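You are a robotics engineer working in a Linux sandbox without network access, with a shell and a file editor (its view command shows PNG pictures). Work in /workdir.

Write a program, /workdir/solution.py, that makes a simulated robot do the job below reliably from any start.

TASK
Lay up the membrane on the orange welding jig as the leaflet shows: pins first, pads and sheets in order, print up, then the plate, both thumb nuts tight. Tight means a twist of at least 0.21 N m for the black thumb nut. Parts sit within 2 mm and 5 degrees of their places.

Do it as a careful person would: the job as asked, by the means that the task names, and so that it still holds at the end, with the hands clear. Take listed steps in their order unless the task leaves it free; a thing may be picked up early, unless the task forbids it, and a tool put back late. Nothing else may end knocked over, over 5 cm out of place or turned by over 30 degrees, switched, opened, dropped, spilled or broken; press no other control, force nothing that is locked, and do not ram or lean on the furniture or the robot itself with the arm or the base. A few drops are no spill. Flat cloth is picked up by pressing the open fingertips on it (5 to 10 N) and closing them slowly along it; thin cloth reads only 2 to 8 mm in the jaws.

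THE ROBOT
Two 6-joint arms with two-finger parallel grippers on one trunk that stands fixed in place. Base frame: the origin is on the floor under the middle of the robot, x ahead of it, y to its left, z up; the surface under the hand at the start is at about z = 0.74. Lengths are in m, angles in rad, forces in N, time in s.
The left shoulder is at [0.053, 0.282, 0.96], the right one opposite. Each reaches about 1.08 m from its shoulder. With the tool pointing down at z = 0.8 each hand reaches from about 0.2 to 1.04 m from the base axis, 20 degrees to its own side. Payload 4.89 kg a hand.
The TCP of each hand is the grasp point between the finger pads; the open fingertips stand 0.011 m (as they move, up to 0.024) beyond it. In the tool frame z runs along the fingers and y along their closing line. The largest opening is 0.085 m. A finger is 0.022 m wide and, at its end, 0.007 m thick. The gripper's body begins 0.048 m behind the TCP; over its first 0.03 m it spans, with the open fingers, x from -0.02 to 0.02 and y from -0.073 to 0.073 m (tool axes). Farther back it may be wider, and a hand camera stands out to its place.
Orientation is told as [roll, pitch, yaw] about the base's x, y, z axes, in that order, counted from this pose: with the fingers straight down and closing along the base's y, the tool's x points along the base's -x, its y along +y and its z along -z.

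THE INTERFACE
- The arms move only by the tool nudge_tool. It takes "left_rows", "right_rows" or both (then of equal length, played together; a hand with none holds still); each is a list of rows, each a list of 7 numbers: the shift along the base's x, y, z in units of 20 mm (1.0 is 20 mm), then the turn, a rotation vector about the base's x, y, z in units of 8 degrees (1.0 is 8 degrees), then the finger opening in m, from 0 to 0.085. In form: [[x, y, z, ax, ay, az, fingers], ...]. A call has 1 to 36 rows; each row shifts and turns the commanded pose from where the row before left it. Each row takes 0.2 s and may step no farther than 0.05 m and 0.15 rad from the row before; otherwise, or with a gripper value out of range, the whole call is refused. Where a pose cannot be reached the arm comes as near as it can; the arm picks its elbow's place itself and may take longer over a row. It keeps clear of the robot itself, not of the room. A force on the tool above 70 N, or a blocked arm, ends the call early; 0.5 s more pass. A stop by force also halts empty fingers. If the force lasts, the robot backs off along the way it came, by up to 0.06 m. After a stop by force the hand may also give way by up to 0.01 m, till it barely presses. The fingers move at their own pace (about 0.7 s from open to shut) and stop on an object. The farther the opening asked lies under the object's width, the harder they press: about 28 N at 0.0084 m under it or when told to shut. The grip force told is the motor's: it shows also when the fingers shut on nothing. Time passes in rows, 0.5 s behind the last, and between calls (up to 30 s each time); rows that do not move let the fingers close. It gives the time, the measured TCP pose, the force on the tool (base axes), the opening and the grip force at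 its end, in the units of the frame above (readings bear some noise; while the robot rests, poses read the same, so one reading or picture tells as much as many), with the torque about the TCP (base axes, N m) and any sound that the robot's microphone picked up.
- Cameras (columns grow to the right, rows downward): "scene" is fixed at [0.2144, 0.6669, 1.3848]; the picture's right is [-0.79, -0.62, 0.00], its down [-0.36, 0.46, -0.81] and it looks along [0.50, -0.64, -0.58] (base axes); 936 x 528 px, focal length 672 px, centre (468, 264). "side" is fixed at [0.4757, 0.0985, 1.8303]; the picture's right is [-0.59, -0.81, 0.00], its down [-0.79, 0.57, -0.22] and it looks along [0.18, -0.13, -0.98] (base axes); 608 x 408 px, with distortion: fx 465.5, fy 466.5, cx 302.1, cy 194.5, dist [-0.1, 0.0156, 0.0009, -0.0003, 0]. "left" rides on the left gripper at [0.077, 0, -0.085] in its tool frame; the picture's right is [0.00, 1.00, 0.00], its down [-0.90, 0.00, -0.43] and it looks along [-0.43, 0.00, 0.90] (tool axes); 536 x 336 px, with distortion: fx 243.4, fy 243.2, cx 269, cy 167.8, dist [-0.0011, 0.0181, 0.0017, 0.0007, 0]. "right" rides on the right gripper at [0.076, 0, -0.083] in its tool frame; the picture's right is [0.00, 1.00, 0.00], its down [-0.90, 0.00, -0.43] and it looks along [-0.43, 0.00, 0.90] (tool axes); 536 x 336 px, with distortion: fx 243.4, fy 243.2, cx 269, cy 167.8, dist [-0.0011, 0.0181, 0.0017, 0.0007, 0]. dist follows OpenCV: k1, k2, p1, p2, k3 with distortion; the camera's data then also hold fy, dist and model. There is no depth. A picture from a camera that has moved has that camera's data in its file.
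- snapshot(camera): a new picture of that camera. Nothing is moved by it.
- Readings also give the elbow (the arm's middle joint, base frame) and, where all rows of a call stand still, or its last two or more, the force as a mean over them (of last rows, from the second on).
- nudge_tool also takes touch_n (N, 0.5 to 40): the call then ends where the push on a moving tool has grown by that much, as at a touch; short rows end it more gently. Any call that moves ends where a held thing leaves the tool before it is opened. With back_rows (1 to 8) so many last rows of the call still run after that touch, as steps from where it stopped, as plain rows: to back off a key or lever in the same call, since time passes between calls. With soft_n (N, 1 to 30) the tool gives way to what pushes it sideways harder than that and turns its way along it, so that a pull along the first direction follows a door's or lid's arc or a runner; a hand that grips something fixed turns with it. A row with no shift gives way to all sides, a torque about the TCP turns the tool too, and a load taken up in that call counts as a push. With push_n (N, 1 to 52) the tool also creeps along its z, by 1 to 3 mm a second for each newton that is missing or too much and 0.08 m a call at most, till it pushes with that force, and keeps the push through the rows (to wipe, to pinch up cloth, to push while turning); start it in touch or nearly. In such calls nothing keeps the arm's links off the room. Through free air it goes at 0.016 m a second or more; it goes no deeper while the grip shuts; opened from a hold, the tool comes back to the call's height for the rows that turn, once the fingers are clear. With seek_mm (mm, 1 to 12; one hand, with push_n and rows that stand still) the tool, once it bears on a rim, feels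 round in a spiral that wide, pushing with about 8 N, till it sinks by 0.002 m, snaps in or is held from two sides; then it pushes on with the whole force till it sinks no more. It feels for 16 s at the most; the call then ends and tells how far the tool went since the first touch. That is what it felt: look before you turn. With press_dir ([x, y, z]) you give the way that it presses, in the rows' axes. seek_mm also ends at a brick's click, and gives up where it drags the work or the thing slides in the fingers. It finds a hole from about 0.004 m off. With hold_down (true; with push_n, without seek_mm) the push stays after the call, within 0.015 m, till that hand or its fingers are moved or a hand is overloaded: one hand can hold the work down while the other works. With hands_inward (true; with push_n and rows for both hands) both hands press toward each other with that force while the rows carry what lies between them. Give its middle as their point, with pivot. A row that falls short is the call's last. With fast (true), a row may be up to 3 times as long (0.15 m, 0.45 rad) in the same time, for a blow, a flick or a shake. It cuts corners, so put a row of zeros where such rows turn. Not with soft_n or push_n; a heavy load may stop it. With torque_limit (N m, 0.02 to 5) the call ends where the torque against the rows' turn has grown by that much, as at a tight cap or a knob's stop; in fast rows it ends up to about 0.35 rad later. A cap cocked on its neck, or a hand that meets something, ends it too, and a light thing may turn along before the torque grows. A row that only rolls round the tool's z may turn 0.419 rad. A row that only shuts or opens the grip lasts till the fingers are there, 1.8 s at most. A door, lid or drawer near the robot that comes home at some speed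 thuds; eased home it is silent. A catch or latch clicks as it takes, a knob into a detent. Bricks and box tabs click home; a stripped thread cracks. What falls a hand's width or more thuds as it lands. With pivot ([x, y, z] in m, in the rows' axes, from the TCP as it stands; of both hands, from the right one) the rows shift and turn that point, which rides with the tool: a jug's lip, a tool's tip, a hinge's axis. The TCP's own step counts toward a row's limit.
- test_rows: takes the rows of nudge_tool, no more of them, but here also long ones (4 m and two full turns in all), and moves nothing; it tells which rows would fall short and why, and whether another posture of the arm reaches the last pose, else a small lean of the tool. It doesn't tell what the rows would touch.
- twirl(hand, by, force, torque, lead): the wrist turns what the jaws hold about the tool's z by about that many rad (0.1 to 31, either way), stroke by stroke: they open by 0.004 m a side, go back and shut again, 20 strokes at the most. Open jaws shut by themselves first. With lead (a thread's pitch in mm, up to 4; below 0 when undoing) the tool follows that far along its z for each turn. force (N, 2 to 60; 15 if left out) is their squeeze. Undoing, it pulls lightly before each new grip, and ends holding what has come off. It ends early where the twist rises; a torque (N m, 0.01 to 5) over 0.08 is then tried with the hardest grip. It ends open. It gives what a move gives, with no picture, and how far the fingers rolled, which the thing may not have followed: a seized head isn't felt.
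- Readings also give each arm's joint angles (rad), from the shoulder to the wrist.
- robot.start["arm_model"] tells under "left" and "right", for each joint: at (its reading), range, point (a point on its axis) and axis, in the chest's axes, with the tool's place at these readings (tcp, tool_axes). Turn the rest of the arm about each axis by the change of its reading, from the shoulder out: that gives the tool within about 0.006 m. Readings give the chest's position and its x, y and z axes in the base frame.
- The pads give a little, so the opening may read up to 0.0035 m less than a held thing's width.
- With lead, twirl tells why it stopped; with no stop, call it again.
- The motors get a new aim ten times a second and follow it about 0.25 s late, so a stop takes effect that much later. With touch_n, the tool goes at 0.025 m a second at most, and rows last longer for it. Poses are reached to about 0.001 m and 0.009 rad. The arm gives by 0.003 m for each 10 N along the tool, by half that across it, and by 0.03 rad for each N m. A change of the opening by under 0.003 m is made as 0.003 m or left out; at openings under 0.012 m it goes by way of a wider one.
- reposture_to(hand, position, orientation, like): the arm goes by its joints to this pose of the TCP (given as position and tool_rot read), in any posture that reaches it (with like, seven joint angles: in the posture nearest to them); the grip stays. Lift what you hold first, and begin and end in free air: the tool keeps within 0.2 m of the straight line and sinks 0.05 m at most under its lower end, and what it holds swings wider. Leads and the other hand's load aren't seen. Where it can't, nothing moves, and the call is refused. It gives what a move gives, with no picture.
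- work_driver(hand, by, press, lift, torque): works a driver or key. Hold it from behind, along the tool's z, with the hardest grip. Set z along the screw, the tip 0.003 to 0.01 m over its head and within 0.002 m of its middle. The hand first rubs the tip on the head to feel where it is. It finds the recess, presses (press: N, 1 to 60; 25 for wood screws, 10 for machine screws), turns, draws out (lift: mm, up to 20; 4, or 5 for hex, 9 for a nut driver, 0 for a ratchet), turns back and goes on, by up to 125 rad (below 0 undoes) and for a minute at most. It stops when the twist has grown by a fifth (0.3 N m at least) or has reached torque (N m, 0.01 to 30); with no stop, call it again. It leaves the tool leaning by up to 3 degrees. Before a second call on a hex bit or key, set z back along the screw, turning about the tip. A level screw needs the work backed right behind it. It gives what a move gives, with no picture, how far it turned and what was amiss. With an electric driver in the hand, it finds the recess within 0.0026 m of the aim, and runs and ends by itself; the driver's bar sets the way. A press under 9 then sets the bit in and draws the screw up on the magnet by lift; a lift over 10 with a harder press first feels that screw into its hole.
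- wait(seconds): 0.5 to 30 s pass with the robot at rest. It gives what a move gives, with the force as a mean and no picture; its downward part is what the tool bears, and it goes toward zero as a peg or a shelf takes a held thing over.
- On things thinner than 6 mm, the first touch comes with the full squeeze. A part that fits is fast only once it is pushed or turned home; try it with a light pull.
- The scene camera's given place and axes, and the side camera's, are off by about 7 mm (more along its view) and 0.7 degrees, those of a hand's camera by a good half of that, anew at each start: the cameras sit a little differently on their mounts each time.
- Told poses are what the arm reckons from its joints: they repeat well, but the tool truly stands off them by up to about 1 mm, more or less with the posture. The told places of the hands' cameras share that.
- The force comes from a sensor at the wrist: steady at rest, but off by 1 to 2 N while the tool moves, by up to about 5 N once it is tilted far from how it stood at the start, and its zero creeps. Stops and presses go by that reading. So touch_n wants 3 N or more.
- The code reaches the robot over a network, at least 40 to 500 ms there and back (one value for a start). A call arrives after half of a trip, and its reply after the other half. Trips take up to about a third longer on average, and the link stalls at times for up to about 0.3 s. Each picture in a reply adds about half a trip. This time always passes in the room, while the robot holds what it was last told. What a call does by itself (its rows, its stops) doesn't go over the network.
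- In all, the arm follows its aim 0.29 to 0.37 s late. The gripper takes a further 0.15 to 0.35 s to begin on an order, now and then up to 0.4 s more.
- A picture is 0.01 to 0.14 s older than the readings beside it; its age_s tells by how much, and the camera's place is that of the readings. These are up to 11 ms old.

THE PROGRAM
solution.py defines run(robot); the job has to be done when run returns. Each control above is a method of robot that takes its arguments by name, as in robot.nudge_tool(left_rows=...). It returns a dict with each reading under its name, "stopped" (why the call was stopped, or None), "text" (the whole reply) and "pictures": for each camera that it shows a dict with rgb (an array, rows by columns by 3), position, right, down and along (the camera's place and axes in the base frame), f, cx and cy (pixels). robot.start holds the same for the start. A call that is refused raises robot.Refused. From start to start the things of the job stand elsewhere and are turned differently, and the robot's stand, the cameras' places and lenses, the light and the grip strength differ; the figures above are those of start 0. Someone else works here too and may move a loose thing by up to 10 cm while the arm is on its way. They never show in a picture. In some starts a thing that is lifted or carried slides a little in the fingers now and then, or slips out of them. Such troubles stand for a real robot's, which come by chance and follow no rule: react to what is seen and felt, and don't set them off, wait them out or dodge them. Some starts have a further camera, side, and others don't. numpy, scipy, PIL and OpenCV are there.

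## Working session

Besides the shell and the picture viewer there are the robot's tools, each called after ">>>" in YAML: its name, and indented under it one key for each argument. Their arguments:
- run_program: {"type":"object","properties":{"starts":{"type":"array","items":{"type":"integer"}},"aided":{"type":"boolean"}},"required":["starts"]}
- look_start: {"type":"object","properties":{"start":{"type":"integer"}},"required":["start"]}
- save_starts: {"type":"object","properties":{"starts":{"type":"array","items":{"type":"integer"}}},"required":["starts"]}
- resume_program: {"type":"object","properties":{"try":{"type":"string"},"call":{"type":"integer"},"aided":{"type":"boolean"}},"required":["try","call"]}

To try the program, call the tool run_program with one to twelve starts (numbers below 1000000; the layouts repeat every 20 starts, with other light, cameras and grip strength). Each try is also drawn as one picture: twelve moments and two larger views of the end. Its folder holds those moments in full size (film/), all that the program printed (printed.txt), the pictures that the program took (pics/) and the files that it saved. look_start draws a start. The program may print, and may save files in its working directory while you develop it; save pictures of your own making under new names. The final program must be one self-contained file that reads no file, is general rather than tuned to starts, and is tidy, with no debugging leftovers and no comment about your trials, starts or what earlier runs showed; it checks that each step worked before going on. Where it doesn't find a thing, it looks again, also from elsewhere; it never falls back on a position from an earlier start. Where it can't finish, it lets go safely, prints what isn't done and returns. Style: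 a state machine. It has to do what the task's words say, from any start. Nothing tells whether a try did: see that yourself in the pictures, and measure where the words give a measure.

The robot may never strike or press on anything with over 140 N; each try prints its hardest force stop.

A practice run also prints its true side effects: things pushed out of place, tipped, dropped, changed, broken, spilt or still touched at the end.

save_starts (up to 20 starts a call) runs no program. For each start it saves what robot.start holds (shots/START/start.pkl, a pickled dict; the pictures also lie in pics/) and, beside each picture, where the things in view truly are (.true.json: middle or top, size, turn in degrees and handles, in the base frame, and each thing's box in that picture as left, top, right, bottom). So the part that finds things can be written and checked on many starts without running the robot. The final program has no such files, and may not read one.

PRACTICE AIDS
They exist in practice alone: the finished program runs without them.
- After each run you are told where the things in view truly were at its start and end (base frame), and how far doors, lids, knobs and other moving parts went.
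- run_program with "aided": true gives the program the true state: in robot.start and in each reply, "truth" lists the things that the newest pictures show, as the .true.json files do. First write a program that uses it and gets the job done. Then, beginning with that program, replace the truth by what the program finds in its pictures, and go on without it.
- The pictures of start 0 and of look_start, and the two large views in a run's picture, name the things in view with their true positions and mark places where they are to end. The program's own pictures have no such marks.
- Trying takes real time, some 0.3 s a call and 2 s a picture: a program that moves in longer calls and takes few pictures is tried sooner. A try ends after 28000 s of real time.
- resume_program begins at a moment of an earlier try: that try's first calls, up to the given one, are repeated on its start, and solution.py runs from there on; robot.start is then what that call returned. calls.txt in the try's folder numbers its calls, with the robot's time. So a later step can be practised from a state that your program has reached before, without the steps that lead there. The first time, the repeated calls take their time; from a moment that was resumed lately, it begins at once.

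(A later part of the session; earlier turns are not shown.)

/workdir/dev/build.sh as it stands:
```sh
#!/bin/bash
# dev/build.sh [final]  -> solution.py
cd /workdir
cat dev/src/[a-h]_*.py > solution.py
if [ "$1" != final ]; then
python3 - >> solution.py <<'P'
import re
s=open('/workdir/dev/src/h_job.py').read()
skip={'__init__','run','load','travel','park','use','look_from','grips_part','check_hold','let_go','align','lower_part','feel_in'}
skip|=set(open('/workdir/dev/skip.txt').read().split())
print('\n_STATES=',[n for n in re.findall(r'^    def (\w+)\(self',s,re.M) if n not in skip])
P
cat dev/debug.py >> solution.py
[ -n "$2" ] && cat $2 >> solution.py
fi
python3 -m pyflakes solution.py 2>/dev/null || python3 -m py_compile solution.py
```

```bash
cd /workdir && cat dev/src/g_plan.py dev/debug.py
```

```text
# ---------------------------------------------------------------- planning a grip

@dataclass
class Hold:
    """How a kind of part is held. Heights count from its underside."""
    openings: tuple     # to come down with, the roomiest first
    squeeze: float      # the opening asked for to hold it
    contact: float      # height of the middle of the contact
    tips: float         # height of the fingertips
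    leaning_tips: float = None


HOLDS = {'pin': Hold((0.024, 0.016), 0.004, 0.019, 0.015, 0.011),
         'nut': Hold((0.045, 0.038), 0.024, 0.012, 0.005, 0.002),
         'plate': Hold((0.064, 0.058), 0.040, 0.006, 0.002, 0.0015)}
SHEET_HOLD = Hold((0.064, 0.058), 0.048, 0.0, -0.008)
LYING_PIN_TIPS = 0.0012
STAND_UP_LEAN = 0.96        # a lying pin is taken at this lean, and stood up at the rest of a right angle
LEANS = (0.2, 0.35, 0.5, 0.65, 0.8, 0.9)
YAWS = np.radians(np.arange(0, 360, 10))
TRAVEL_HEIGHT = 0.072       # of the lowest point of the hand and its load


def hold_of(part):
    return HOLDS.get(part.kind, SHEET_HOLD)


def pinch(width, contact, tips, lean=0.0):
    """A tool that shuts along x on a contact over the origin. Its camera is toward y, and uppermost."""
    R = turn((lean, 0, 0)) @ tool_axes(-np.pi / 2)
    rise, slope = contact - tips, max(np.tan(lean), 1e-6)
    chord = (-rise * slope, min(rise / slope, FINGER_WIDTH / np.cos(lean) - rise * slope))
    lowest_corner = np.array([0, -np.mean(chord), tips])
    return Pose(lowest_corner + FINGER_WIDTH / 2 * R[:, 0] - fingertip(width) * R[:, 2], R)


@dataclass
class Plan:
    arm: Arm
    part: Box
    start: Pose         # of the part, turned so that the jaws shut along its x axis
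    grip: Pose          # the tool in the part's frame
    opening: float
    cost: float
    goal: Pose = None
    final: bool = False     # whether the goal is the part's place on the jig


class Planner:
    """Chooses the arm, the grip and the goal for a part."""

    def __init__(self, bench, arms):
        self.bench, self.arms = bench, arms

    def aloft(self, tool, load=None):
        """The pose, raised until the hand and its load (a Box in the tool's frame) clear the studs."""
        points = hand_solids(tool, 0.02).reshape(-1, 3)
        if load is not None:
            points = np.vstack([points, tool(load.corners())])
        return tool.shifted(max(self.bench.height + TRAVEL_HEIGHT - points[:, 2].min(), 0) * UP)

    def cost(self, arm, tool, opening, boxes):
        """How awkward it is to come straight down to a pose; infinite if that cannot be done."""
        if not (arm.reaches(tool) and arm.reaches(self.aloft(tool).shifted(0.01 * UP))):
            return np.inf
        solids = hand_solids(tool, opening)
        near = [box for box in boxes if np.linalg.norm(box.middle - tool.p) < 0.2 + max(box.size)]
        room = gaps(np.vstack([solids + rise * UP for rise in (0, 0.03, 0.06)]), tool.R, near) if near else np.ones(1)
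        if room.min() < 0.0005 or solids[..., 2].min() < self.bench.height + 0.0005:
            return np.inf
        wanted = np.array([0.03 if box.kind in ('leaflet', 'wall') else 0.01 for box in near])
        spare, _, roll = arm.posture(tool)
        return (np.sum(np.maximum(1 - room / wanted, 0) ** 2) + 0.03 * abs(roll) ** 2
                + 0.3 * max(1 - spare / 0.08, 0) + 0.3 * (np.pi - tool.tilt))

    def grips(self, part, leans):
        """Pairs of the part's pose and a tool pose in its frame, each with a penalty."""
        hold, width = hold_of(part), part.size[0]
        if part.lying:
            foot, axis = part.pose.p, part.pose.R[:, 2]
            for lean in leans:
                for end in (0, np.pi) if lean < STAND_UP_LEAN else (0,):
                    along = 0.018 if lean == STAND_UP_LEAN else 0.012
                    frame = Pose.flat(*(foot + along * axis - width / 2 * UP), np.arctan2(axis[0], -axis[1]) + end)
                    yield part.pose, part.pose.inverse() * frame * pinch(width, width / 2, LYING_PIN_TIPS, lean), 0.0
            return
        for lean in leans:
            grip = pinch(width, hold.contact, hold.leaning_tips if lean else hold.tips, lean)
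            if part.kind == 'plate':
                for end in (0, np.pi):
                    for cant in (0.0, -0.04, 0.04, -0.07, 0.07) if lean else (0.0,):
                        canted = Pose((0, 0, abs(cant) * width / 2), turn((0, cant, 0))) * grip
                        yield part.pose, Pose.flat(0, 0, 0, end) * canted, 8 * abs(cant)
            elif part.kind in LAYERS:
                for end in (0, np.pi):
                    for rank, offset in enumerate((0.030, 0.042, 0.018, 0.0)):
                        yield part.pose, Pose.flat(0, 0, 0, end) * grip.shifted((0, offset, 0)), 0.1 * rank
            else:
                for yaw in YAWS:
                    yield Pose.flat(*part.pose.p, yaw), grip, 0.0

    def stages(self, part):
        """Leans to try, goals for an arm and whether they are final; the most direct way first."""
        bench = self.bench
        yaws = [0.0] if part.kind in LAYERS else YAWS

        def seats(arm):
            return [arm.jig * Pose.flat(*seat, yaw) for seat in bench.seats(part.kind) for yaw in yaws]

        def spots(_):
            return [Pose.flat(*spot, yaw) for spot in bench.spots(part) for yaw in yaws[::2]]

        def crosswise(_):
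            return [Pose.flat(*spot + part.size[0] / 2 * UP, yaw) * Pose(R=turn((0, np.pi / 2, 0)))
                    for spot in bench.spots(part) for yaw in (-np.pi / 2, np.pi / 2)]

        if part.lying:
            return [((STAND_UP_LEAN,), spots, False), ((0.0, *LEANS), crosswise, False)]
        if part.kind in HOLDS:
            return [((0.0,), seats, True), ((0.0, *LEANS), spots, False)]
        return [((0.0,), seats, True)]

    def best_goal(self, plan, goals, final):
        """Give a plan the least awkward of these goals; returns whether there is one."""
        boxes = self.bench.boxes(plan.part, *(LAYERS if final else ()))
        opening = hold_of(plan.part).openings[-1]
        costs = [self.cost(plan.arm, goal * plan.grip, opening, boxes) for goal in goals]
        if not costs or min(costs) == np.inf:
            return False
        plan.goal, plan.final = goals[np.argmin(costs)], final
        plan.cost += min(costs)
        return True

    def plan(self, part, arms=None):
        boxes = self.bench.boxes(part)
        for stage, (leans, goals, final) in enumerate(self.stages(part)):
            plans = []
            for arm in arms or self.arms:
                picks = [Plan(arm, part, start, grip, opening,
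                              10 * stage + penalty + 0.3 * rank + self.cost(arm, start * grip, opening, boxes))
                         for start, grip, penalty in self.grips(part, leans)
                         for rank, opening in enumerate(hold_of(part).openings)]
                picks = sorted((pick for pick in picks if pick.cost < np.inf), key=lambda pick: pick.cost)
                places = goals(arm) if picks else []
                plans += next(([pick] for pick in picks[:8] if self.best_goal(pick, places, final)), [])
            if plans:
                return min(plans, key=lambda plan: plan.cost)
        return None


# ======== dev only
import pickle, time as _time
_LOG=open('log.txt','w'); _SH=[]; _ST={'state':'','truth':[]}
np.set_printoptions(precision=4,suppress=True,linewidth=200)
def _log(*a): print(*a,file=_LOG); _LOG.flush()
_call=Link.call
def _dcall(self,control,**k):
    r=_call(self,control,**k)
    if r.get('truth'): _ST['truth']=r['truth']
    if control!='snapshot':
        h='left' if 'left_rows' in k or k.get('hand')=='left' else 'right'
        extra=[l for l in r['text'].split('\n') if not l.startswith(('left_','right_','chest','time_s','truth'))]
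        opts={a:b for a,b in k.items() if not a.endswith('rows')}
        if opts or extra or _VERBOSE: _log(f"   {r['time_s']:.0f} {h[0]} {control} n={len(k.get(h+'_rows',[]))} {opts} p={r[h+'_position']} rot={r[h+'_tool_rot']} F={r[h+'_wrist_force']} T={r[h+'_wrist_torque']} w={r[h+'_gripper_width']} {r[h+'_gripper_force']} {' | '.join(extra)[:330]}")
    else: _ST['pic']=r['pictures'][k['camera']]
    return r
Link.call=_dcall
_VERBOSE=True
_look=Arm.look
def _dlook(self):
    v=_look(self); p=dict(_ST['pic']); p['rgb']=cv2.imencode('.png',p['rgb'])[1]
    _SH.append(dict(pic=p,tag=_ST['state'],hand=self.name,tool=(v.tool.p,v.tool.R),w=v.opening,truth=self.link.reply.get('truth') or [],t=self.link.reply['time_s'],mount=self.mounting.copy(),step=_ST['job'].step))
    _log(f"   look #{len(_SH)-1}")
    return v
Arm.look=_dlook
def _near(kind,p):
    T=[t for t in _ST['truth'] if kind in t['name'] and (kind=='pin')==('register' in t['name'])]
    if not T: return ''
    t=min(T,key=lambda t:np.linalg.norm(p-t['centre'])); return f"truth {t['centre']} yaw {t['yaw']} tilt {t['tilt']} err {((p-t['centre'])*1000).round(1)}"
def _desc(p):
    t=p.start*p.grip; g=p.goal*p.grip
    return f"{p.part.kind} {p.part.middle} {'lying '+str(p.part.pose.R[:,2].round(2)) if p.part.lying else ''} {p.arm.name} c{p.cost:.1f} o{p.opening} ang{np.degrees(split_axes(t.R)).round()} -> {'seat' if p.final else 'spot'} {p.goal.p} ang{np.degrees(split_axes(g.R)).round()} {_near(p.part.kind,p.part.middle)}"
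def _wrap(name):
    f=getattr(Job,name)
    def g(self,*a):
        if name not in ('grip_in_view',): _ST['state']=name; _log(f"== {self.link.reply['time_s']:.0f} step {self.step} {name}")
        else: before=self.plan.grip
        _ST['job']=self; self.seen=None
        try: r=f(self,*a)
        except Trouble as e:
            _log('!! TROUBLE',e); raise
        finally:
            s=self.seen
            if s is not None and name.startswith('check'):
                d=self.plan.goal.inverse()*s.pose; _log(f"   seen share {s.share:.2f} n {s.count} d {(d.p*1000).round(1)} rot {np.degrees(turn_vector(d.R)).round(2)} {_near(self.plan.part.kind,Box(self.plan.part.kind,s.pose).middle)}")
        if name=='grip_in_view':
            d=before*self.plan.arm.pose.inverse()*s.pose
            _log(f"   inhand share {s.share:.2f} n {s.count} d {(d.p*1000).round(1)} rot {np.degrees(turn_vector(d.R)).round(2)} {_near(self.plan.part.kind,Box(self.plan.part.kind,s.pose).middle)}")
        if name in('choose','inspect') and self.plan and self.step<12: _log('   plan',_desc(self.plan))
        if name=='calibrate': _log('   cal',[(a.jig.p,round(np.degrees(a.jig.yaw),2),(a.mounting*1000).round(1)) for a in self.arms])
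        if name=='survey': _log('   parts',[(p.kind,*p.middle.round(3).tolist()) for p in self.bench.parts if not p.placed])
        return r
    g.__name__=name; setattr(Job,name,g)
for _n in _STATES: _wrap(_n)
_print=print
def print(*a,**k):
    if k or not str(a[0]).startswith('Step'): _print(*a,**k)
def run(robot):
    job=Job(robot)
    try: job.run()
    finally:
        pickle.dump(dict(shots=_SH,jigs={a.name:(a.jig.p,a.jig.R) for a in job.arms if a.jig}),open('data.pkl','wb'))
        _print('steps',job.step,'t',round(job.link.reply['time_s']),'cpu',round(_time.process_time()))
```

```bash
cd /workdir && cat dev/src/h_job.py
```

```text
# ---------------------------------------------------------------- the job

# Where a hand looks from, for the left hand: its place relative to the jig and its yaw or pitch.
CALIBRATION_LOOKS = (((0, 0, 0.135), 0.0), ((0, -0.07, 0.125), np.pi / 2), ((0, 0, 0.16), -0.8),
                     ((0, 0.07, 0.125), -np.pi / 2), ((0, 0.10, 0.095), -np.pi / 2))
SURVEY_LOOKS = (((-0.15, 0.09, 0.20), 0.0), ((0.0, 0.09, 0.20), 0.0), ((0.14, 0.09, 0.19), 0.0),
                ((0.22, 0.30, 0.20), -0.3), ((0.14, 0.30, 0.19), 0.0), ((0.0, 0.30, 0.20), 0.0),
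                ((-0.15, 0.30, 0.20), 0.0))
SURVEY_SHIFTS = ((0, 0, 0), (0.03, -0.07, -0.02), (-0.06, 0.05, -0.02))
THREAD_PITCH_MM, TIGHT_TORQUE = 1.25, 0.30
MOST_TROUBLES = 8           # in one step of the leaflet


class Job:
    """The state machine. Each state is a method that returns the next state, or None at the end."""

    def __init__(self, robot):
        self.link = Link(robot)
        self.arms = [Arm(self.link, 'left'), Arm(self.link, 'right')]
        self.bench = self.planner = self.plan = None
        self.step = 0               # how many steps of the leaflet are done
        self.troubles = 0
        self.surveys = 0
        self.holding = False

    def run(self):
        state = self.find_jig
        while state:
            try:
                state = state()
            except Trouble as trouble:
                print(f'{state.__name__}: {trouble}')
                self.troubles += 1
                state = self.recover if self.troubles <= MOST_TROUBLES else self.give_up
                if self.troubles > MOST_TROUBLES + 1:
                    state = None
        if self.step < len(LEAFLET):
            print('Not done:', ', '.join(LEAFLET[self.step:]))

    # ------------------------------------------------------------ getting about

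    def load(self, arm):
        """What the arm holds, as a Box in its tool's frame."""
        if self.holding and arm is self.plan.arm:
            return Box(self.plan.part.kind, self.plan.grip.inverse())
        return None

    def travel(self, arm, goal, opening=None):
        """Rise over the things on the bench, go round the leaflet if need be, and end at goal."""
        ends = [self.planner.aloft(pose, self.load(arm)) for pose in (arm.pose, goal)]
        tall = self.bench.of_kind('leaflet') + self.bench.of_kind('wall')

        def room(pose):
            return gaps(hand_solids(pose, WIDE_OPEN), pose.R, tall).min() if tall else 1.0

        wanted = min(0.02, *(room(pose) - 0.002 for pose in ends))
        for back in (0.0, 0.08, 0.16, 0.24):
            way = [ends[0], *(pose.shifted((-back, 0, 0)) for pose in ends), ends[1]]
            if all(room(pose) > wanted for pose in arm.path(way, 0.02)):
                break
        else:
            raise Trouble('there is no way past the leaflet')
        if opening is not None and ends[0].p[2] > arm.pose.p[2] + 0.002:
            arm.go(ends[0])
        arm.go(*way, goal, opening=opening, step=0.025 if self.holding else 0.045)

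    def park(self, arm):
        goal = Pose((0.46, 0.44 * arm.side + self.bench.jig.p[1] / 2, self.bench.height + 0.24), tool_axes(0))
        if np.linalg.norm(arm.pose.p - goal.p) > 0.02:
            self.travel(arm, goal)

    def use(self, arm):
        """Make room for this arm."""
        for other in self.arms:
            if other is not arm:
                self.park(other)

    def look_from(self, arm, pose, at=None):
        self.travel(arm, arm.leaning_out(pose, pose.p if at is None else at), WIDE_OPEN)
        return arm.look()

    # ------------------------------------------------------------ states: getting to know the bench

    def find_jig(self):
        views = []
        for x, y, z, pitch in ((0.56, 0.22, 0.28, 0.0), (0.60, 0.18, 0.34, -0.3), (0.50, 0.30, 0.34, -0.15)):
            for arm in self.arms:
                arm.go(Pose((x, y * arm.side, BENCH + z), tool_axes(0, (0, pitch))), opening=WIDE_OPEN)
                views.append(arm.look())
            jig = find_jig(views, ((0.65, 0), (0.4, 0.5)), BENCH)
            if jig:
                self.bench = Bench(jig)
                self.planner = Planner(self.bench, self.arms)
                return self.calibrate
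        raise Trouble('the jig is not in sight')

    def calibrate(self):
        """Each arm feels the height of the jig's bed, and fits the jig and its camera's mounting."""
        rough = self.bench.jig
        for arm in self.arms:
            self.use(arm)
            arm.mounting = np.zeros(6)
            views = [self.look_from(arm, Pose(rough.p + np.multiply(place, (1, arm.side, 1)), tool_axes(yaw * arm.side)))
                     for place, yaw in CALIBRATION_LOOKS]
            touch = Pose(rough((0, 0, BED_SIZE[2] + fingertip(0.015))), tool_axes(-np.pi / 2 * arm.side))
            self.travel(arm, touch.shifted(0.045 * UP), 0.015)
            arm.go(touch.shifted(0.015 * UP))
            higher = arm.lower(touch.p[2] - 0.015, 3.5) - 0.015
            fit = fit_jig(views, rough.shifted(higher * UP))
            if abs(higher) > 0.013 or fit.share < 0.7:
                raise Trouble(f'the {arm.name} arm cannot make out the jig')
            arm.jig, arm.mounting = fit.pose, fit.mounting
        left, right = (arm.jig for arm in self.arms)
        self.bench = Bench(Pose((left.p + right.p) / 2, left.R))
        self.planner = Planner(self.bench, self.arms)
        return self.survey

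    def survey(self):
        """Both hands look over the whole bench, each time from other places."""
        origin = self.bench.jig.p
        shift = SURVEY_SHIFTS[self.surveys % len(SURVEY_SHIFTS)]
        self.surveys += 1
        views = []
        for arm in sorted(self.arms, key=lambda arm: abs(arm.pose.p[1] - origin[1])):
            self.use(arm)
            views += [self.look_from(arm, Pose(origin + np.add(place, shift) * (1, arm.side, 1), tool_axes(0, (0, pitch))))
                      for place, pitch in SURVEY_LOOKS]
        self.bench.survey(views)
        return self.choose

    # ------------------------------------------------------------ states: one step of the leaflet

    def choose(self):
        """Take the handiest of the parts that the next step calls for."""
        if self.step == len(LEAFLET):
            return self.finish
        kind = LEAFLET[self.step]
        parts = self.bench.of_kind(kind)
        plans = [plan for plan in map(self.planner.plan, parts) if plan]
        if not plans:
            self.plan = None
            raise Trouble(f'no {kind} is within reach' if parts else f'no {kind} is in sight')
        self.plan = min(plans, key=lambda plan: plan.cost)
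        return self.inspect

    def inspect(self):
        """Look at the part and its neighbours from close by, and plan the grip on what is seen."""
        arm, part = self.plan.arm, self.plan.part
        self.use(arm)
        tool = self.plan.start * self.plan.grip
        over = tool.shifted(-0.075 * tool.R[:, 2])
        views = []
        for shift in ((-0.05, 0.03), (-0.01, -0.04), (0, 0)):
            pose = arm.leaning_out(over.nudged((*shift, 0, 0, 0, 0)), part.middle)
            pose = self.planner.aloft(pose)
            if not any(shift) or self.planner.cost(arm, pose, WIDE_OPEN, self.bench.boxes()) < np.inf:
                views.append(self.look_from(arm, pose, part.middle))
        area = (part.middle[:2], (0.13, 0.13))
        if part.kind in LAYERS:
            self.bench.refresh(views, (area[0], (0.25, 0.25)), part.kind)
        for kind in ('nut', 'pin'):
            if kind in LEAFLET[self.step:]:
                self.bench.refresh(views, area, kind)
        for seen in self.bench.of_kind(part.kind):
            if seen is not part and np.linalg.norm(seen.middle - part.middle) < 0.012:
                self.plan = self.planner.plan(seen, [arm])
                return self.pick if self.plan else self.choose
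        if part in self.bench.parts:
            self.bench.parts.remove(part)
        self.plan = None
        raise Trouble(f'the {part.kind} is not where it was')

    def pick(self):
        plan = self.plan
        arm, part, hold = plan.arm, plan.part, hold_of(plan.part)
        tool = plan.start * plan.grip
        above = tool.shifted((part.corners()[:, 2].max() + 0.006 - hand_solids(tool, part.size[0])[..., 2].min()) * UP)
        self.travel(arm, self.planner.aloft(above), plan.opening)
        arm.go(above)
        arm.settle(above, 0.0005)
        if arm.lower(tool.p[2], 5.0) > 0.0015:
            raise Trouble(f'the fingers met something on their way to the {part.kind}')
        arm.settle(tool, 0.0005)
        arm.jaws(hold.squeeze)
        self.holding = True
        self.check_hold()
        arm.go(self.planner.aloft(arm.pose, self.load(arm)), step=0.012)
        self.check_hold()
        if not plan.final:
            return self.set_down
        return {'pin': self.insert_pin, 'nut': self.start_nut}.get(part.kind, self.lay_layer)

    def grips_part(self):
        arm, part = self.plan.arm, self.plan.part
        return abs(arm.width - part.size[0]) < 0.004 and arm.reading('gripper_force') > 3

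    def check_hold(self):
        if not self.grips_part():
            raise Trouble(f'the {self.plan.part.kind} is not in the jaws')

    def let_go(self, pose):
        """Open the jaws and rise; the part is then reckoned to be at this pose."""
        arm, part = self.plan.arm, self.plan.part
        arm.jaws(hold_of(part).openings[-1])
        self.holding = False
        part.pose = pose
        arm.go(self.planner.aloft(arm.pose), step=0.015)

    def set_down(self):
        """Put the part on the bench, where it can be taken with the fingers straight down."""
        plan = self.plan
        tool = plan.goal * plan.grip
        self.travel(plan.arm, self.planner.aloft(tool, self.load(plan.arm)))
        plan.arm.go(tool.shifted(0.015 * UP))
        plan.arm.settle(tool.shifted(0.015 * UP), 0.001)
        plan.arm.lower(tool.p[2] - 0.002, 3.5)
        self.let_go(plan.goal)
        return self.choose

    def align(self, height):
        """Hold the part over its place with its underside at this height, going by what the camera sees."""
        plan = self.plan
        arm, kind = plan.arm, plan.part.kind
        goal = plan.goal.shifted((arm.jig.p[2] + height - plan.goal.p[2]) * UP)
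        self.travel(arm, self.planner.aloft(goal * plan.grip, self.load(arm)))
        for _ in range(4):
            self.check_hold()
            plan.grip = self.grip_in_view()
            seen = arm.pose * plan.grip.inverse()
            if np.abs(Box(kind, seen).corners() - Box(kind, goal).corners()).max() < 0.0005:
                return
            arm.settle(goal * plan.grip)

    def grip_in_view(self):
        """The tool's pose in the frame of the part that it holds."""
        plan = self.plan
        view, kind = plan.arm.look(), plan.part.kind
        pose = view.tool * plan.grip.inverse()
        if kind in LAYERS:
            fit = fit_layer([view], kind, pose, (0.001, 0.004, 0.003, 0.03, 0.02, 0.01), (12, 8, 4, 2, 2))
        elif kind == 'nut':
            fit = fit_nut([view], pose, (0.0005, 0.002, 0.0003, 0, 0, 0))
        else:
            fit = fit_pin([view], pose, (0.0003, 0.002, 0, 0, 0, 0))
        self.seen = fit
        return fit.pose.inverse() * view.tool if fit.share > 0.5 else plan.grip

    def lower_part(self, height, touch):
        """Lower the part's underside to a height on the jig; returns how far above that it stopped."""
        arm = self.plan.arm
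        underside = (arm.pose * self.plan.grip.inverse()).p[2]
        return arm.lower(arm.pose.p[2] + arm.jig.p[2] + height - underside, touch)

    def feel_in(self):
        """Feel round for the hole; returns how far the part sank."""
        arm = self.plan.arm
        before = arm.pose.p[2]
        arm.move(rest=3, push_n=10, seek_mm=4)
        return before - arm.pose.p[2]

    def insert_pin(self):
        self.align(BED_SIZE[2] + 0.004)
        short = self.lower_part(PIN_SEAT - 0.002, 6.0) - 0.002
        if short > 0.004:
            short -= self.feel_in()
        if short > 0.004:
            raise Trouble('the pin does not go into its bushing')
        self.let_go(self.plan.goal)
        return self.check_pin

    def check_pin(self):
        arm, goal = self.plan.arm, self.plan.goal
        over = Pose(goal.p + 0.09 * UP, arm.pose.R)
        views = [self.look_from(arm, over.nudged((x, 0, 0, 0, 0, 0)), goal.p) for x in (0, -0.05)]
        fit = self.seen = fit_pin(views, goal, (0.0005, 0.0005, 0.003, 0, 0, 0))
        if fit.share < 0.4 or np.linalg.norm(fit.pose.p - goal.p) > 0.003:
            raise Trouble('the pin is not seen in its bushing')
        return self.next_step

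    def lay_layer(self):
        plan = self.plan
        seat = plan.goal.p[2] - plan.arm.jig.p[2]
        for _ in range(3):
            self.align(STUD_SIZE[2] + 0.004)
            tips = (plan.grip((0, 0, fingertip(plan.part.size[0]))))[2]
            end = seat + max(0.0015 - tips, -0.001)
            if end + self.lower_part(end, 6.0) < STUD_SIZE[2] - 0.006:
                self.let_go(plan.goal)
                return self.check_layer
        raise Trouble(f'the {plan.part.kind} does not go over the studs')

    def check_layer(self):
        """See that the layer lies flat on the stack, and press it down where it does not."""
        arm, part, goal = self.plan.arm, self.plan.part, self.plan.goal
        for _ in range(4):
            axes = (goal * self.plan.grip).R
            view = self.look_from(arm, Pose(goal.p + 0.09 * UP, axes).nudged((0.035, 0, 0, 0, 0, 0)), goal.p)
            fit = self.seen = fit_layer([view], part.kind, goal, (0.0006, 0.0006, 0.004, 0.04, 0.02, 0.004), (12, 8, 4, 2, 2))
            if fit.share < 0.5:
                raise Trouble(f'the {part.kind} is not seen on the stack')
            ends = fit.pose([(0, -0.1, 0), (0, 0.1, 0)])[:, 2] - goal.p[2]
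            if ends.max() < 0.002:
                return self.next_step
            press = Pose(goal((0, 0.055 if ends[1] > ends[0] else -0.055, part.size[2] + fingertip(0.015))), axes)
            self.travel(arm, press.shifted(0.04 * UP), 0.015)
            arm.lower(press.p[2] - 0.002, 8.0)
        raise Trouble(f'the {part.kind} does not lie flat')

    def start_nut(self):
        self.align(STUD_SIZE[2] + 0.004)
        short = self.lower_part(STUD_SIZE[2] - 0.009, 4.0)
        if short > 0.007:
            short -= self.feel_in()
        if short > 0.007:
            raise Trouble('the nut does not go onto its stud')
        return self.tighten

    def tighten(self):
        arm = self.plan.arm
        self.holding = False
        for _ in range(6):
            reply = self.link.call('twirl', hand=arm.name, by=31, lead=THREAD_PITCH_MM, torque=TIGHT_TORQUE)
            if 'rose to the torque' in reply['text']:
                break
        else:
            raise Trouble('the nut does not get tight')
        self.let_go(self.plan.goal)
        return self.check_nut

    def check_nut(self):
        arm, goal = self.plan.arm, self.plan.goal
        over = Pose(goal.p + 0.08 * UP, (goal * self.plan.grip).R)
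        views = [self.look_from(arm, over.nudged((x, 0, 0, 0, 0, 0)), goal.p) for x in (0, -0.05)]
        fit = self.seen = fit_nut(views, goal, (0.0005, 0.0005, 0.003, 0, 0, 0))
        if fit.share < 0.4 or np.linalg.norm(fit.pose.p - goal.p) > 0.002:
            raise Trouble('the nut is not seen down on the plate')
        return self.next_step

    def next_step(self):
        self.plan.part.placed = True
        print(f'Step {self.step + 1} is done: {self.plan.part.kind}')
        self.step += 1
        self.troubles = 0
        return self.choose

    # ------------------------------------------------------------ states: trouble and the end

    def recover(self):
        """Free the hand, and find out anew where things are."""
        if not all(arm.jig for arm in self.arms):
            return self.calibrate if self.bench else self.find_jig
        plan, holding = self.plan, self.holding
        if holding and self.grips_part():
            goals = [plan.start] + self.planner.stages(plan.part)[-1][1](plan.arm) * (plan.part.kind in HOLDS)
            plan.goal = plan.start
            return self.set_down
        if holding:
            self.let_go(plan.part.pose)
        return self.survey

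    def give_up(self):
        if self.holding:
            self.set_down()
        return self.finish

    def finish(self):
        if self.bench:
            for arm in self.arms:
                self.park(arm)
        return None


def run(robot):
    Job(robot).run()
```

```bash
cd /workdir && cat dev/skip.txt; dev/build.sh && ls runs
```

```text
002_start11
003_start1
004_start1
005_start1
006_start5
007_start1
008_start1
009_start25
009_start28
009_start30
009_start36
010_start20
010_start21
010_start22
010_start23
010_start24
010_start26
010_start27
010_start29
010_start31
010_start32
010_start34
010_start50
```

>>> run_program:
  starts: [41,47,52]
  aided: true

```text
start 41: the program ran to its end; ended at 901 s after 598 calls; force stops 0; side effects: none; picture: runs/011_start41/film.png
truly, at the start (base frame, m): silicone pad middle [0.632, 0.314, 0.769], turned -89.0 degrees; green circuit sheet middle [0.714, -0.278, 0.768], turned -91.0 degrees; yellow spacer sheet middle [0.714, 0.31, 0.768], turned -89.0 degrees; white circuit sheet middle [0.55, -0.276, 0.768], turned -91.0 degrees; blue face sheet middle [0.55, 0.312, 0.768], turned -89.0 degrees; silicone pad middle [0.632, -0.28, 0.769], turned -91.0 degrees; pressure plate middle [0.76, 0.015, 0.744], turned -92.0 degrees; register pin middle [0.68, 0.059, 0.758], turned -90.0 degrees; register pin middle [0.702, 0.025, 0.754], turned 26.0 degrees; register pin middle [0.488, -0.024, 0.754], turned -21.0 degrees; black thumb nut middle [0.805, 0.235, 0.749], turned 113.0 degrees; black thumb nut middle [0.399, -0.318, 0.749], turned -126.0 degrees; keycap middle [0.567, 0.52, 0.751], turned -85.0 degrees; keycap middle [0.614, 0.522, 0.751], turned -91.0 degrees; leaflet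 middle [0.907, -0.023, 0.873], turned -90.0 degrees; keycap middle [0.665, 0.523, 0.751], turned -88.0 degrees
truly, at the end (base frame, m): silicone pad middle [0.57, 0.017, 0.769], turned -90.0 degrees; green circuit sheet middle [0.57, 0.018, 0.771], turned -90.0 degrees; yellow spacer sheet middle [0.57, 0.017, 0.772], turned -90.0 degrees; white circuit sheet middle [0.569, 0.018, 0.773], turned -90.0 degrees; blue face sheet middle [0.55, 0.312, 0.768], turned -89.0 degrees; silicone pad middle [0.632, -0.28, 0.769], turned -91.0 degrees; pressure plate middle [0.76, 0.015, 0.744], turned -92.0 degrees; register pin middle [0.57, -0.065, 0.77], turned -141.0 degrees; register pin middle [0.558, 0.099, 0.77], turned 56.0 degrees; register pin middle [0.582, 0.099, 0.771], turned -43.0 degrees; black thumb nut middle [0.805, 0.235, 0.749], turned 113.0 degrees; black thumb nut middle [0.399, -0.318, 0.749], turned -126.0 degrees; keycap middle [0.567, 0.52, 0.751], turned -85.0 degrees; keycap middle [0.565, 0.574, 0.751], turned -91.0 degrees; keycap middle [0.614, 0.522, 0.751], turned -91.0 degrees; keycap middle [0.565, 0.624, 0.751], turned -93.0 degrees
check_layer: the white does not lie flat
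choose: no white is in sight
choose: no white is in sight
choose: no white is in sight
choose: no white is in sight
choose: no white is in sight
choose: no white is in sight
choose: no white is in sight
choose: no white is in sight
Not done: white, blue, pad, plate, nut, nut
steps 6 t 901 cpu 67

start 47: the program ran to its end; ended at 675 s after 513 calls; force stops 0; side effects: none; picture: runs/011_start47/film.png
truly, at the start (base frame, m): silicone pad middle [0.732, 0.314, 0.769], turned -89.0 degrees; green circuit sheet middle [0.814, -0.278, 0.768], turned -91.0 degrees; yellow spacer sheet middle [0.814, 0.31, 0.768], turned -89.0 degrees; white circuit sheet middle [0.65, -0.276, 0.768], turned -91.0 degrees; blue face sheet middle [0.65, 0.312, 0.768], turned -89.0 degrees; silicone pad middle [0.732, -0.28, 0.769], turned -91.0 degrees; pressure plate middle [0.86, 0.017, 0.744], turned -91.0 degrees; register pin middle [0.797, 0.129, 0.754], turned 156.0 degrees; register pin middle [0.78, 0.017, 0.758], turned -90.0 degrees; register pin middle [0.766, -0.085, 0.754], turned 175.0 degrees; black thumb nut middle [0.485, 0.358, 0.749], turned -142.0 degrees; black thumb nut middle [0.804, -0.067, 0.749], turned 179.0 degrees; keycap middle [0.667, 0.52, 0.751], turned -85.0 degrees; keycap middle [0.714, 0.522, 0.751], turned -91.0 degrees; keycap middle [0.765, 0.523, 0.751], turned -88.0 degrees; keycap middle [0.665, 0.574, 0.751], turned -91.0 degrees
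truly, at the end (base frame, m): silicone pad middle [0.669, 0.017, 0.772], turned -90.0 degrees; green circuit sheet middle [0.814, -0.278, 0.768], turned -91.0 degrees; yellow spacer sheet middle [0.814, 0.31, 0.768], turned -89.0 degrees; white circuit sheet middle [0.65, -0.276, 0.768], turned -91.0 degrees; blue face sheet middle [0.65, 0.312, 0.768], turned -89.0 degrees; silicone pad middle [0.67, 0.018, 0.769], turned -90.0 degrees; pressure plate middle [0.86, 0.017, 0.744], turned -91.0 degrees; register pin middle [0.682, 0.099, 0.77], turned 123.0 degrees; register pin middle [0.67, -0.065, 0.77], turned -150.0 degrees; register pin middle [0.658, 0.099, 0.77], turned -177.0 degrees; black thumb nut middle [0.485, 0.358, 0.749], turned -142.0 degrees; black thumb nut middle [0.804, -0.067, 0.749], turned 179.0 degrees; keycap middle [0.667, 0.52, 0.751], turned -85.0 degrees; keycap middle [0.665, 0.574, 0.751], turned -91.0 degrees; keycap middle [0.714, 0.522, 0.751], turned -91.0 degrees; keycap middle [0.665, 0.624, 0.751], turned -93.0 degrees
check_layer: the pad is not seen on the stack
check_layer: the pad does not lie flat
choose: no pad is in sight
choose: no pad is in sight
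choose: no pad is in sight
choose: no pad is in sight
choose: no pad is in sight
choose: no pad is in sight
choose: no pad is in sight
Not done: pad, green, yellow, white, blue, pad, plate, nut, nut
steps 3 t 674 cpu 74

start 52: the program ran to its end; ended at 824 s after 562 calls; force stops 0; side effects: none; picture: runs/011_start52/film.png
truly, at the start (base frame, m): silicone pad middle [0.682, 0.314, 0.769], turned -89.0 degrees; green circuit sheet middle [0.764, -0.278, 0.768], turned -91.0 degrees; yellow spacer sheet middle [0.764, 0.31, 0.768], turned -89.0 degrees; white circuit sheet middle [0.6, -0.276, 0.768], turned -91.0 degrees; blue face sheet middle [0.6, 0.312, 0.768], turned -89.0 degrees; silicone pad middle [0.682, -0.28, 0.769], turned -91.0 degrees; pressure plate middle [0.8, 0.025, 0.744], turned -97.0 degrees; register pin middle [0.431, 0.272, 0.754], turned -3.0 degrees; register pin middle [0.73, 0.017, 0.758], turned -90.0 degrees; register pin middle [0.844, -0.155, 0.754], turned 142.0 degrees; black thumb nut middle [0.488, 0.147, 0.749], turned 98.0 degrees; black thumb nut middle [0.856, -0.26, 0.749], turned -121.0 degrees; keycap middle [0.664, 0.522, 0.751], turned -91.0 degrees; keycap middle [0.715, 0.523, 0.751], turned -88.0 degrees; keycap middle [0.617, 0.52, 0.751], turned -85.0 degrees; keycap middle [0.763, 0.521, 0.751], turned -88.0 degrees
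truly, at the end (base frame, m): silicone pad middle [0.62, 0.018, 0.772], turned -90.0 degrees; green circuit sheet middle [0.764, -0.278, 0.768], turned -91.0 degrees; yellow spacer sheet middle [0.764, 0.31, 0.768], turned -89.0 degrees; white circuit sheet middle [0.6, -0.276, 0.768], turned -91.0 degrees; blue face sheet middle [0.6, 0.312, 0.768], turned -89.0 degrees; silicone pad middle [0.62, 0.017, 0.769], turned -90.0 degrees; pressure plate middle [0.8, 0.025, 0.744], turned -97.0 degrees; register pin middle [0.608, 0.099, 0.77], turned -13.0 degrees; register pin middle [0.62, -0.065, 0.77], turned -40.0 degrees; register pin middle [0.632, 0.1, 0.77], turned 136.0 degrees; black thumb nut middle [0.488, 0.147, 0.749], turned 98.0 degrees; black thumb nut middle [0.856, -0.26, 0.749], turned -121.0 degrees; keycap middle [0.617, 0.52, 0.751], turned -85.0 degrees; keycap middle [0.615, 0.574, 0.751], turned -91.0 degrees; keycap middle [0.664, 0.522, 0.751], turned -91.0 degrees; keycap middle [0.615, 0.624, 0.751], turned -93.0 degrees
inspect: the pin is not where it was
check_layer: the pad is not seen on the stack
check_layer: the pad does not lie flat
choose: no pad is in sight
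choose: no pad is in sight
choose: no pad is in sight
choose: no pad is in sight
choose: no pad is in sight
choose: no pad is in sight
choose: no pad is in sight
Not done: pad, green, yellow, white, blue, pad, plate, nut, nut
steps 3 t 824 cpu 87
```

```bash
cd /workdir && ls runs/011_start41; cut -c1-260 runs/011_start41/log.txt | grep -v nudge_tool | grep -v 'look #' | head -120
```

```text
calls.txt
data.pkl
film
film.png
log.txt
pics
printed.txt
solution.py
== 0 step 0 find_jig
== 4 step 0 calibrate
   cal [(array([0.5692, 0.016 , 0.74  ]), np.float64(-0.23), array([ 0.5, -4. , -5.6, -1.9, -3.1,  7.5])), (array([0.5701, 0.0165, 0.7398]), np.float64(0.02), array([ 2.9, -2.1,  4.1, -2. , -4.4,  0.5]))]
== 55 step 0 survey
   parts [('pad', 0.632, -0.28, 0.77), ('pad', 0.631, 0.313, 0.769), ('green', 0.714, -0.278, 0.769), ('yellow', 0.713, 0.309, 0.769), ('blue', 0.549, 0.311, 0.769), ('white', 0.55, -0.277, 0.769), ('plate', 0.759, 0.014, 0.745), ('nut', 0.399, -0.319, 0.748),
== 94 step 0 choose
   plan pin [ 0.4871 -0.0252  0.7553]  left c0.5 o0.024 ang[-20.   0.   0.] -> seat [0.5815 0.098  0.756 ] ang[-40.   0.   0.] truth [0.488, -0.024, 0.754] yaw -21.0 tilt 0 err [-0.9 -1.2  1.3]
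== 94 step 0 inspect
   plan pin [ 0.4876 -0.0247  0.7552]  left c0.5 o0.024 ang[-20.   0.   0.] -> seat [0.5815 0.098  0.756 ] ang[-40.   0.   0.] truth [0.488, -0.024, 0.754] yaw -21.0 tilt 0 err [-0.4 -0.7  1.2]
== 115 step 0 pick
== 133 step 0 insert_pin
   inhand share 0.50 n 2 d [ 0.  -0.2  0. ] rot [0. 0. 0.] truth [0.582, 0.098, 0.825] yaw -42.0 tilt 2 err [-0.1 -0.1  1.1]
   inhand share 0.67 n 4 d [-0.1 -0.3  0. ] rot [0. 0. 0.] truth [0.582, 0.098, 0.785] yaw -42.0 tilt 1 err [-0.4 -0.1  1.1]
== 152 step 0 check_pin
   seen share 0.79 n 22 d [ 0.4 -0.1  0.4] rot [0. 0. 0.] truth [0.582, 0.099, 0.77] yaw -43.0 tilt 0 err [-0.2 -0.8  0.9]
== 156 step 0 next_step
== 156 step 1 choose
   plan pin [0.6786 0.0573 0.7583]  left c0.5 o0.024 ang[-20.   0.   0.] -> seat [ 0.5688 -0.066   0.756 ] ang[-70.   0.   0.] truth [0.68, 0.059, 0.758] yaw -90.0 tilt 0 err [-1.4 -1.7  0.3]
== 156 step 1 inspect
   plan pin [0.6796 0.0587 0.7588]  left c0.5 o0.024 ang[-20.   0.   0.] -> seat [ 0.5688 -0.066   0.756 ] ang[-70.   0.   0.] truth [0.68, 0.059, 0.758] yaw -90.0 tilt 0 err [-0.4 -0.3  0.8]
== 162 step 1 pick
== 174 step 1 insert_pin
   inhand share 1.00 n 4 d [-0.  -1.8  0. ] rot [0. 0. 0.] truth [0.569, -0.066, 0.826] yaw -141.0 tilt 1 err [ 0.4 -1.6  0.1]
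   inhand share 1.00 n 4 d [-0.  -0.3  0. ] rot [0. 0. 0.] truth [0.569, -0.064, 0.787] yaw -141.0 tilt 1 err [ 0.2 -2.1  0.1]
   inhand share 1.00 n 6 d [-0.1  0.7 -0. ] rot [0. 0. 0.] truth [0.568, -0.064, 0.787] yaw -141.0 tilt 0 err [-0.1 -1.5 -0.5]
   inhand share 1.00 n 4 d [-0. -0.  0.] rot [0. 0. 0.] truth [0.568, -0.065, 0.786] yaw -141.0 tilt 0 err [ 0.7 -1.   0.3]
== 205 step 1 check_pin
   seen share 1.00 n 28 d [0.8 0.  0.3] rot [0. 0. 0.] truth [0.57, -0.065, 0.77] yaw -141.0 tilt 0 err [-0.4 -0.7  0.8]
== 209 step 1 next_step
== 209 step 2 choose
   plan pin [0.7011 0.0242 0.7553]  left c1.0 o0.024 ang[-20.   0.   0.] -> seat [0.5575 0.0981 0.756 ] ang[10.  0.  0.] truth [0.702, 0.025, 0.754] yaw 26.0 tilt 0 err [-0.9 -0.8  1.3]
== 209 step 2 inspect
   plan pin [0.7014 0.0242 0.755 ]  left c1.0 o0.024 ang[-20.   0.   0.] -> seat [0.5575 0.0981 0.756 ] ang[10.  0.  0.] truth [0.702, 0.025, 0.754] yaw 26.0 tilt 0 err [-0.6 -0.8  1. ]
== 216 step 2 pick
== 235 step 2 insert_pin
   inhand share 0.50 n 2 d [-0.   0.9  0. ] rot [0. 0. 0.] truth [0.557, 0.098, 0.826] yaw 55.0 tilt 1 err [-0.3 -0.6  0.4]
   inhand share 0.33 n 2 d [ 0.   0.3 -0. ] rot [0. 0. 0.] truth [0.557, 0.098, 0.786] yaw 55.0 tilt 1 err [ 0.2 -0.7  0.5]
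   inhand share 0.50 n 2 d [-0.   0.1  0. ] rot [0. 0. 0.] truth [0.557, 0.098, 0.786] yaw 55.0 tilt 1 err [ 0.1 -0.6  0.7]
   inhand share 0.50 n 2 d [-0.  -0.1  0. ] rot [0. 0. 0.] truth [0.557, 0.098, 0.785] yaw 55.0 tilt 1 err [ 0.7 -0.5  0.9]
== 275 step 2 check_pin
   seen share 0.68 n 19 d [ 0.4  0.1 -0.1] rot [0. 0. 0.] truth [0.558, 0.099, 0.77] yaw 56.0 tilt 0 err [-0.7 -0.5  0.4]
== 279 step 2 next_step
== 279 step 3 choose
   plan pad [0.6313 0.3133 0.7694]  left c0.4 o0.064 ang[-89.  -0.   0.] -> seat [0.5692 0.016  0.768 ] ang[-90.   0.   0.] truth [0.632, 0.314, 0.769] yaw -89.0 tilt 0 err [-0.7 -0.7  0.4]
== 279 step 3 inspect
   plan pad [0.6315 0.3132 0.7695]  left c0.3 o0.064 ang[-89.  -0.  -0.] -> seat [0.5692 0.016  0.768 ] ang[-90.   0.   0.] truth [0.632, 0.314, 0.769] yaw -89.0 tilt 0 err [-0.5 -0.8  0.5]
== 287 step 3 pick
== 311 step 3 lay_layer
   inhand share 0.72 n 62 d [-0.2  0.1  1.2] rot [-0.23 -0.12 -0.37] truth [0.569, 0.017, 0.825] yaw -90.0 tilt 0 err [-0.6 -1.2  0.5]
   inhand share 0.76 n 64 d [-0.3 -0.4 -0. ] rot [ 0.05 -0.02 -0.01] truth [0.569, 0.017, 0.804] yaw -90.0 tilt 0 err [-0.1 -1.3  0.4]
   inhand share 0.74 n 67 d [0.  0.1 0.1] rot [ 0.05 -0.13  0.01] truth [0.57, 0.017, 0.804] yaw -90.0 tilt 0 err [-0.8 -0.7  0.7]
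== 333 step 3 check_layer
   seen share 0.84 n 169 d [-0.1  0.3  1.2] rot [-0.19  0.15 -0.14] truth [0.57, 0.017, 0.769] yaw -90.0 tilt 0 err [-0.9 -0.6  1.7]
== 335 step 3 next_step
== 335 step 4 choose
   plan green [ 0.7137 -0.2784  0.7689]  right c0.2 o0.064 ang[89. -0.  0.] -> seat [0.5701 0.0165 0.7708] ang[90.  0.  0.] truth [0.714, -0.278, 0.768] yaw -91.0 tilt 0 err [-0.3 -0.4  0.9]
== 335 step 4 inspect
   plan green [ 0.7142 -0.2783  0.7694]  right c0.2 o0.064 ang[89. -0.  0.] -> seat [0.5701 0.0165 0.7708] ang[90.  0.  0.] truth [0.714, -0.278, 0.768] yaw -91.0 tilt 0 err [ 0.2 -0.3  1.4]
== 346 step 4 pick
== 361 step 4 lay_layer
   inhand share 0.65 n 66 d [ 0.9  0.1 -6.1] rot [-3.69  0.01 -0.01] truth [0.571, 0.018, 0.823] yaw -90.0 tilt 0 err [ 0.1 -0.3 -5.7]
   inhand share 0.61 n 62 d [-0.2  0.2 -0.8] rot [-0.43  0.02 -0.02] truth [0.569, 0.017, 0.808] yaw -90.0 tilt 4 err [ 0.4 -0.3 -5.8]
   inhand share 0.61 n 62 d [ 0.1 -0.2  0.2] rot [-0.08  0.01  0.02] truth [0.569, 0.017, 0.81] yaw -90.0 tilt 4 err [ 1.1 -0.4 -6.1]
   inhand share 0.62 n 63 d [-0.1 -0.   0.3] rot [ 0.01  0.01 -0.02] truth [0.57, 0.017, 0.809] yaw -90.0 tilt 4 err [ 0.  -0.7 -5.7]
== 401 step 4 check_layer
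   seen share 0.87 n 177 d [-0.1 -0.1  0.5] rot [ 0.1  -0.03 -0.27] truth [0.57, 0.018, 0.771] yaw -90.0 tilt 0 err [-0.  -1.6  0.8]
== 402 step 4 next_step
== 402 step 5 choose
   plan yellow [0.7133 0.309  0.7686]  left c0.3 o0.064 ang[91. -0.  0.] -> seat [0.5692 0.016  0.772 ] ang[90.  0.  0.] truth [0.714, 0.31, 0.768] yaw -89.0 tilt 0 err [-0.7 -1.   0.6]
== 402 step 5 inspect
   plan yellow [0.713  0.3093 0.7687]  left c0.3 o0.064 ang[91. -0.  0.] -> seat [0.5692 0.016  0.772 ] ang[90.  0.  0.] truth [0.714, 0.31, 0.768] yaw -89.0 tilt 0 err [-1.  -0.7  0.7]
== 414 step 5 pick
== 435 step 5 lay_layer
   inhand share 0.91 n 88 d [-0.8  1.4 -0.5] rot [-0.35 -0.09 -0.31] truth [0.569, 0.018, 0.822] yaw -90.0 tilt 1 err [-1.  -0.5  0.5]
   inhand share 0.90 n 88 d [ 0.1 -0.3 -0.2] rot [-0.22  0.03 -0.02] truth [0.57, 0.016, 0.803] yaw -90.0 tilt 0 err [-0.7 -0.5 -0. ]
   inhand share 0.90 n 88 d [ 0.1 -0.1  0. ] rot [-0.04 -0.05  0.06] truth [0.57, 0.017, 0.804] yaw -90.0 tilt 1 err [-1.1 -1.2 -0.4]
   inhand share 0.92 n 90 d [-0.1  0.2 -0.3] rot [ 0.1  -0.05 -0.01] truth [0.569, 0.017, 0.804] yaw -90.0 tilt 0 err [-0.8 -0.4 -0.6]
== 474 step 5 check_layer
   seen share 0.56 n 114 d [ 0.1 -0.1  0.4] rot [ 0.01 -0.05 -0.18] truth [0.57, 0.017, 0.772] yaw -90.0 tilt 0 err [-0.7 -1.1  0.9]
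== 476 step 5 next_step
== 476 step 6 choose
   plan white [ 0.5499 -0.2766  0.7692]  left c0.3 o0.064 ang[-91.   0.   0.] -> seat [0.5692 0.016  0.773 ] ang[-90.   0.   0.] truth [0.55, -0.276, 0.768] yaw -91.0 tilt 0 err [-0.1 -0.6  1.2]
== 476 step 6 inspect
   plan white [ 0.5496 -0.2769  0.7691]  left c0.3 o0.064 ang[-91.  -0.   0.] -> seat [0.5692 0.016  0.773 ] ang[-90.   0.   0.] truth [0.55, -0.276, 0.768] yaw -91.0 tilt 0 err [-0.4 -0.9  1.1]
== 486 step 6 pick
== 501 step 6 lay_layer
   inhand share 0.80 n 88 d [ 0.1  0.8 -0.4] rot [ 0.18 -0.01  0.16] truth [0.57, 0.017, 0.823] yaw -90.0 tilt 1 err [-1.  -0.5  0. ]
   inhand share 0.79 n 86 d [-0.4 -0.6 -0.3] rot [ 0.22 -0.02  0.02] truth [0.569, 0.017, 0.803] yaw -90.0 tilt 0 err [-0.6 -1.4 -0.3]
   inhand share 0.79 n 86 d [ 0.4 -0.1 -0.1] rot [ 0.12 -0.1  -0.04] truth [0.569, 0.017, 0.804] yaw -90.0 tilt 1 err [ 0.2 -0.7 -0.4]
== 526 step 6 check_layer
!! TROUBLE the white does not lie flat
   seen share 0.90 n 190 d [-0.3  0.5  1.8] rot [ 0.36  0.04 -0.09] truth [0.569, 0.017, 0.773] yaw -90.0 tilt 0 err [-0.2 -0.4  2.3]
== 564 step 6 recover
== 564 step 6 survey
   parts [('pad', 0.632, -0.281, 0.77), ('blue', 0.549, 0.312, 0.769), ('plate', 0.759, 0.014, 0.744), ('nut', 0.804, 0.234, 0.748), ('nut', 0.399, -0.318, 0.748)]
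== 603 step 6 choose
!! TROUBLE no white is in sight
== 603 step 6 recover
== 603 step 6 survey
   parts [('pad', 0.632, -0.28, 0.77), ('blue', 0.549, 0.311, 0.769), ('plate', 0.758, 0.014, 0.744), ('nut', 0.399, -0.319, 0.749), ('nut', 0.804, 0.234, 0.748)]
== 644 step 6 choose
!! TROUBLE no white is in sight
== 644 step 6 recover
== 644 step 6 survey
   parts [('pad', 0.632, -0.281, 0.77), ('blue', 0.549, 0.311, 0.769), ('plate', 0.758, 0.014, 0.745), ('nut', 0.399, -0.319, 0.748), ('nut', 0.804, 0.234, 0.749)]
== 686 step 6 choose
!! TROUBLE no white is in sight
== 686 step 6 recover
== 686 step 6 survey
   parts [('pad', 0.632, -0.281, 0.77), ('blue', 0.55, 0.312, 0.768), ('plate', 0.759, 0.014, 0.744), ('nut', 0.805, 0.234, 0.749), ('nut', 0.399, -0.318, 0.748)]
== 728 step 6 choose
!! TROUBLE no white is in sight
== 728 step 6 recover
== 728 step 6 survey
   parts [('pad', 0.632, -0.281, 0.77), ('blue', 0.549, 0.311, 0.769), ('plate', 0.758, 0.014, 0.745), ('nut', 0.399, -0.319, 0.749), ('nut', 0.805, 0.234, 0.748)]
== 770 step 6 choose
!! TROUBLE no white is in sight
== 770 step 6 recover
== 770 step 6 survey
   parts [('pad', 0.632, -0.281, 0.77), ('blue', 0.549, 0.311, 0.769), ('plate', 0.758, 0.014, 0.745), ('nut', 0.399, -0.319, 0.748), ('nut', 0.804, 0.234, 0.749)]
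```

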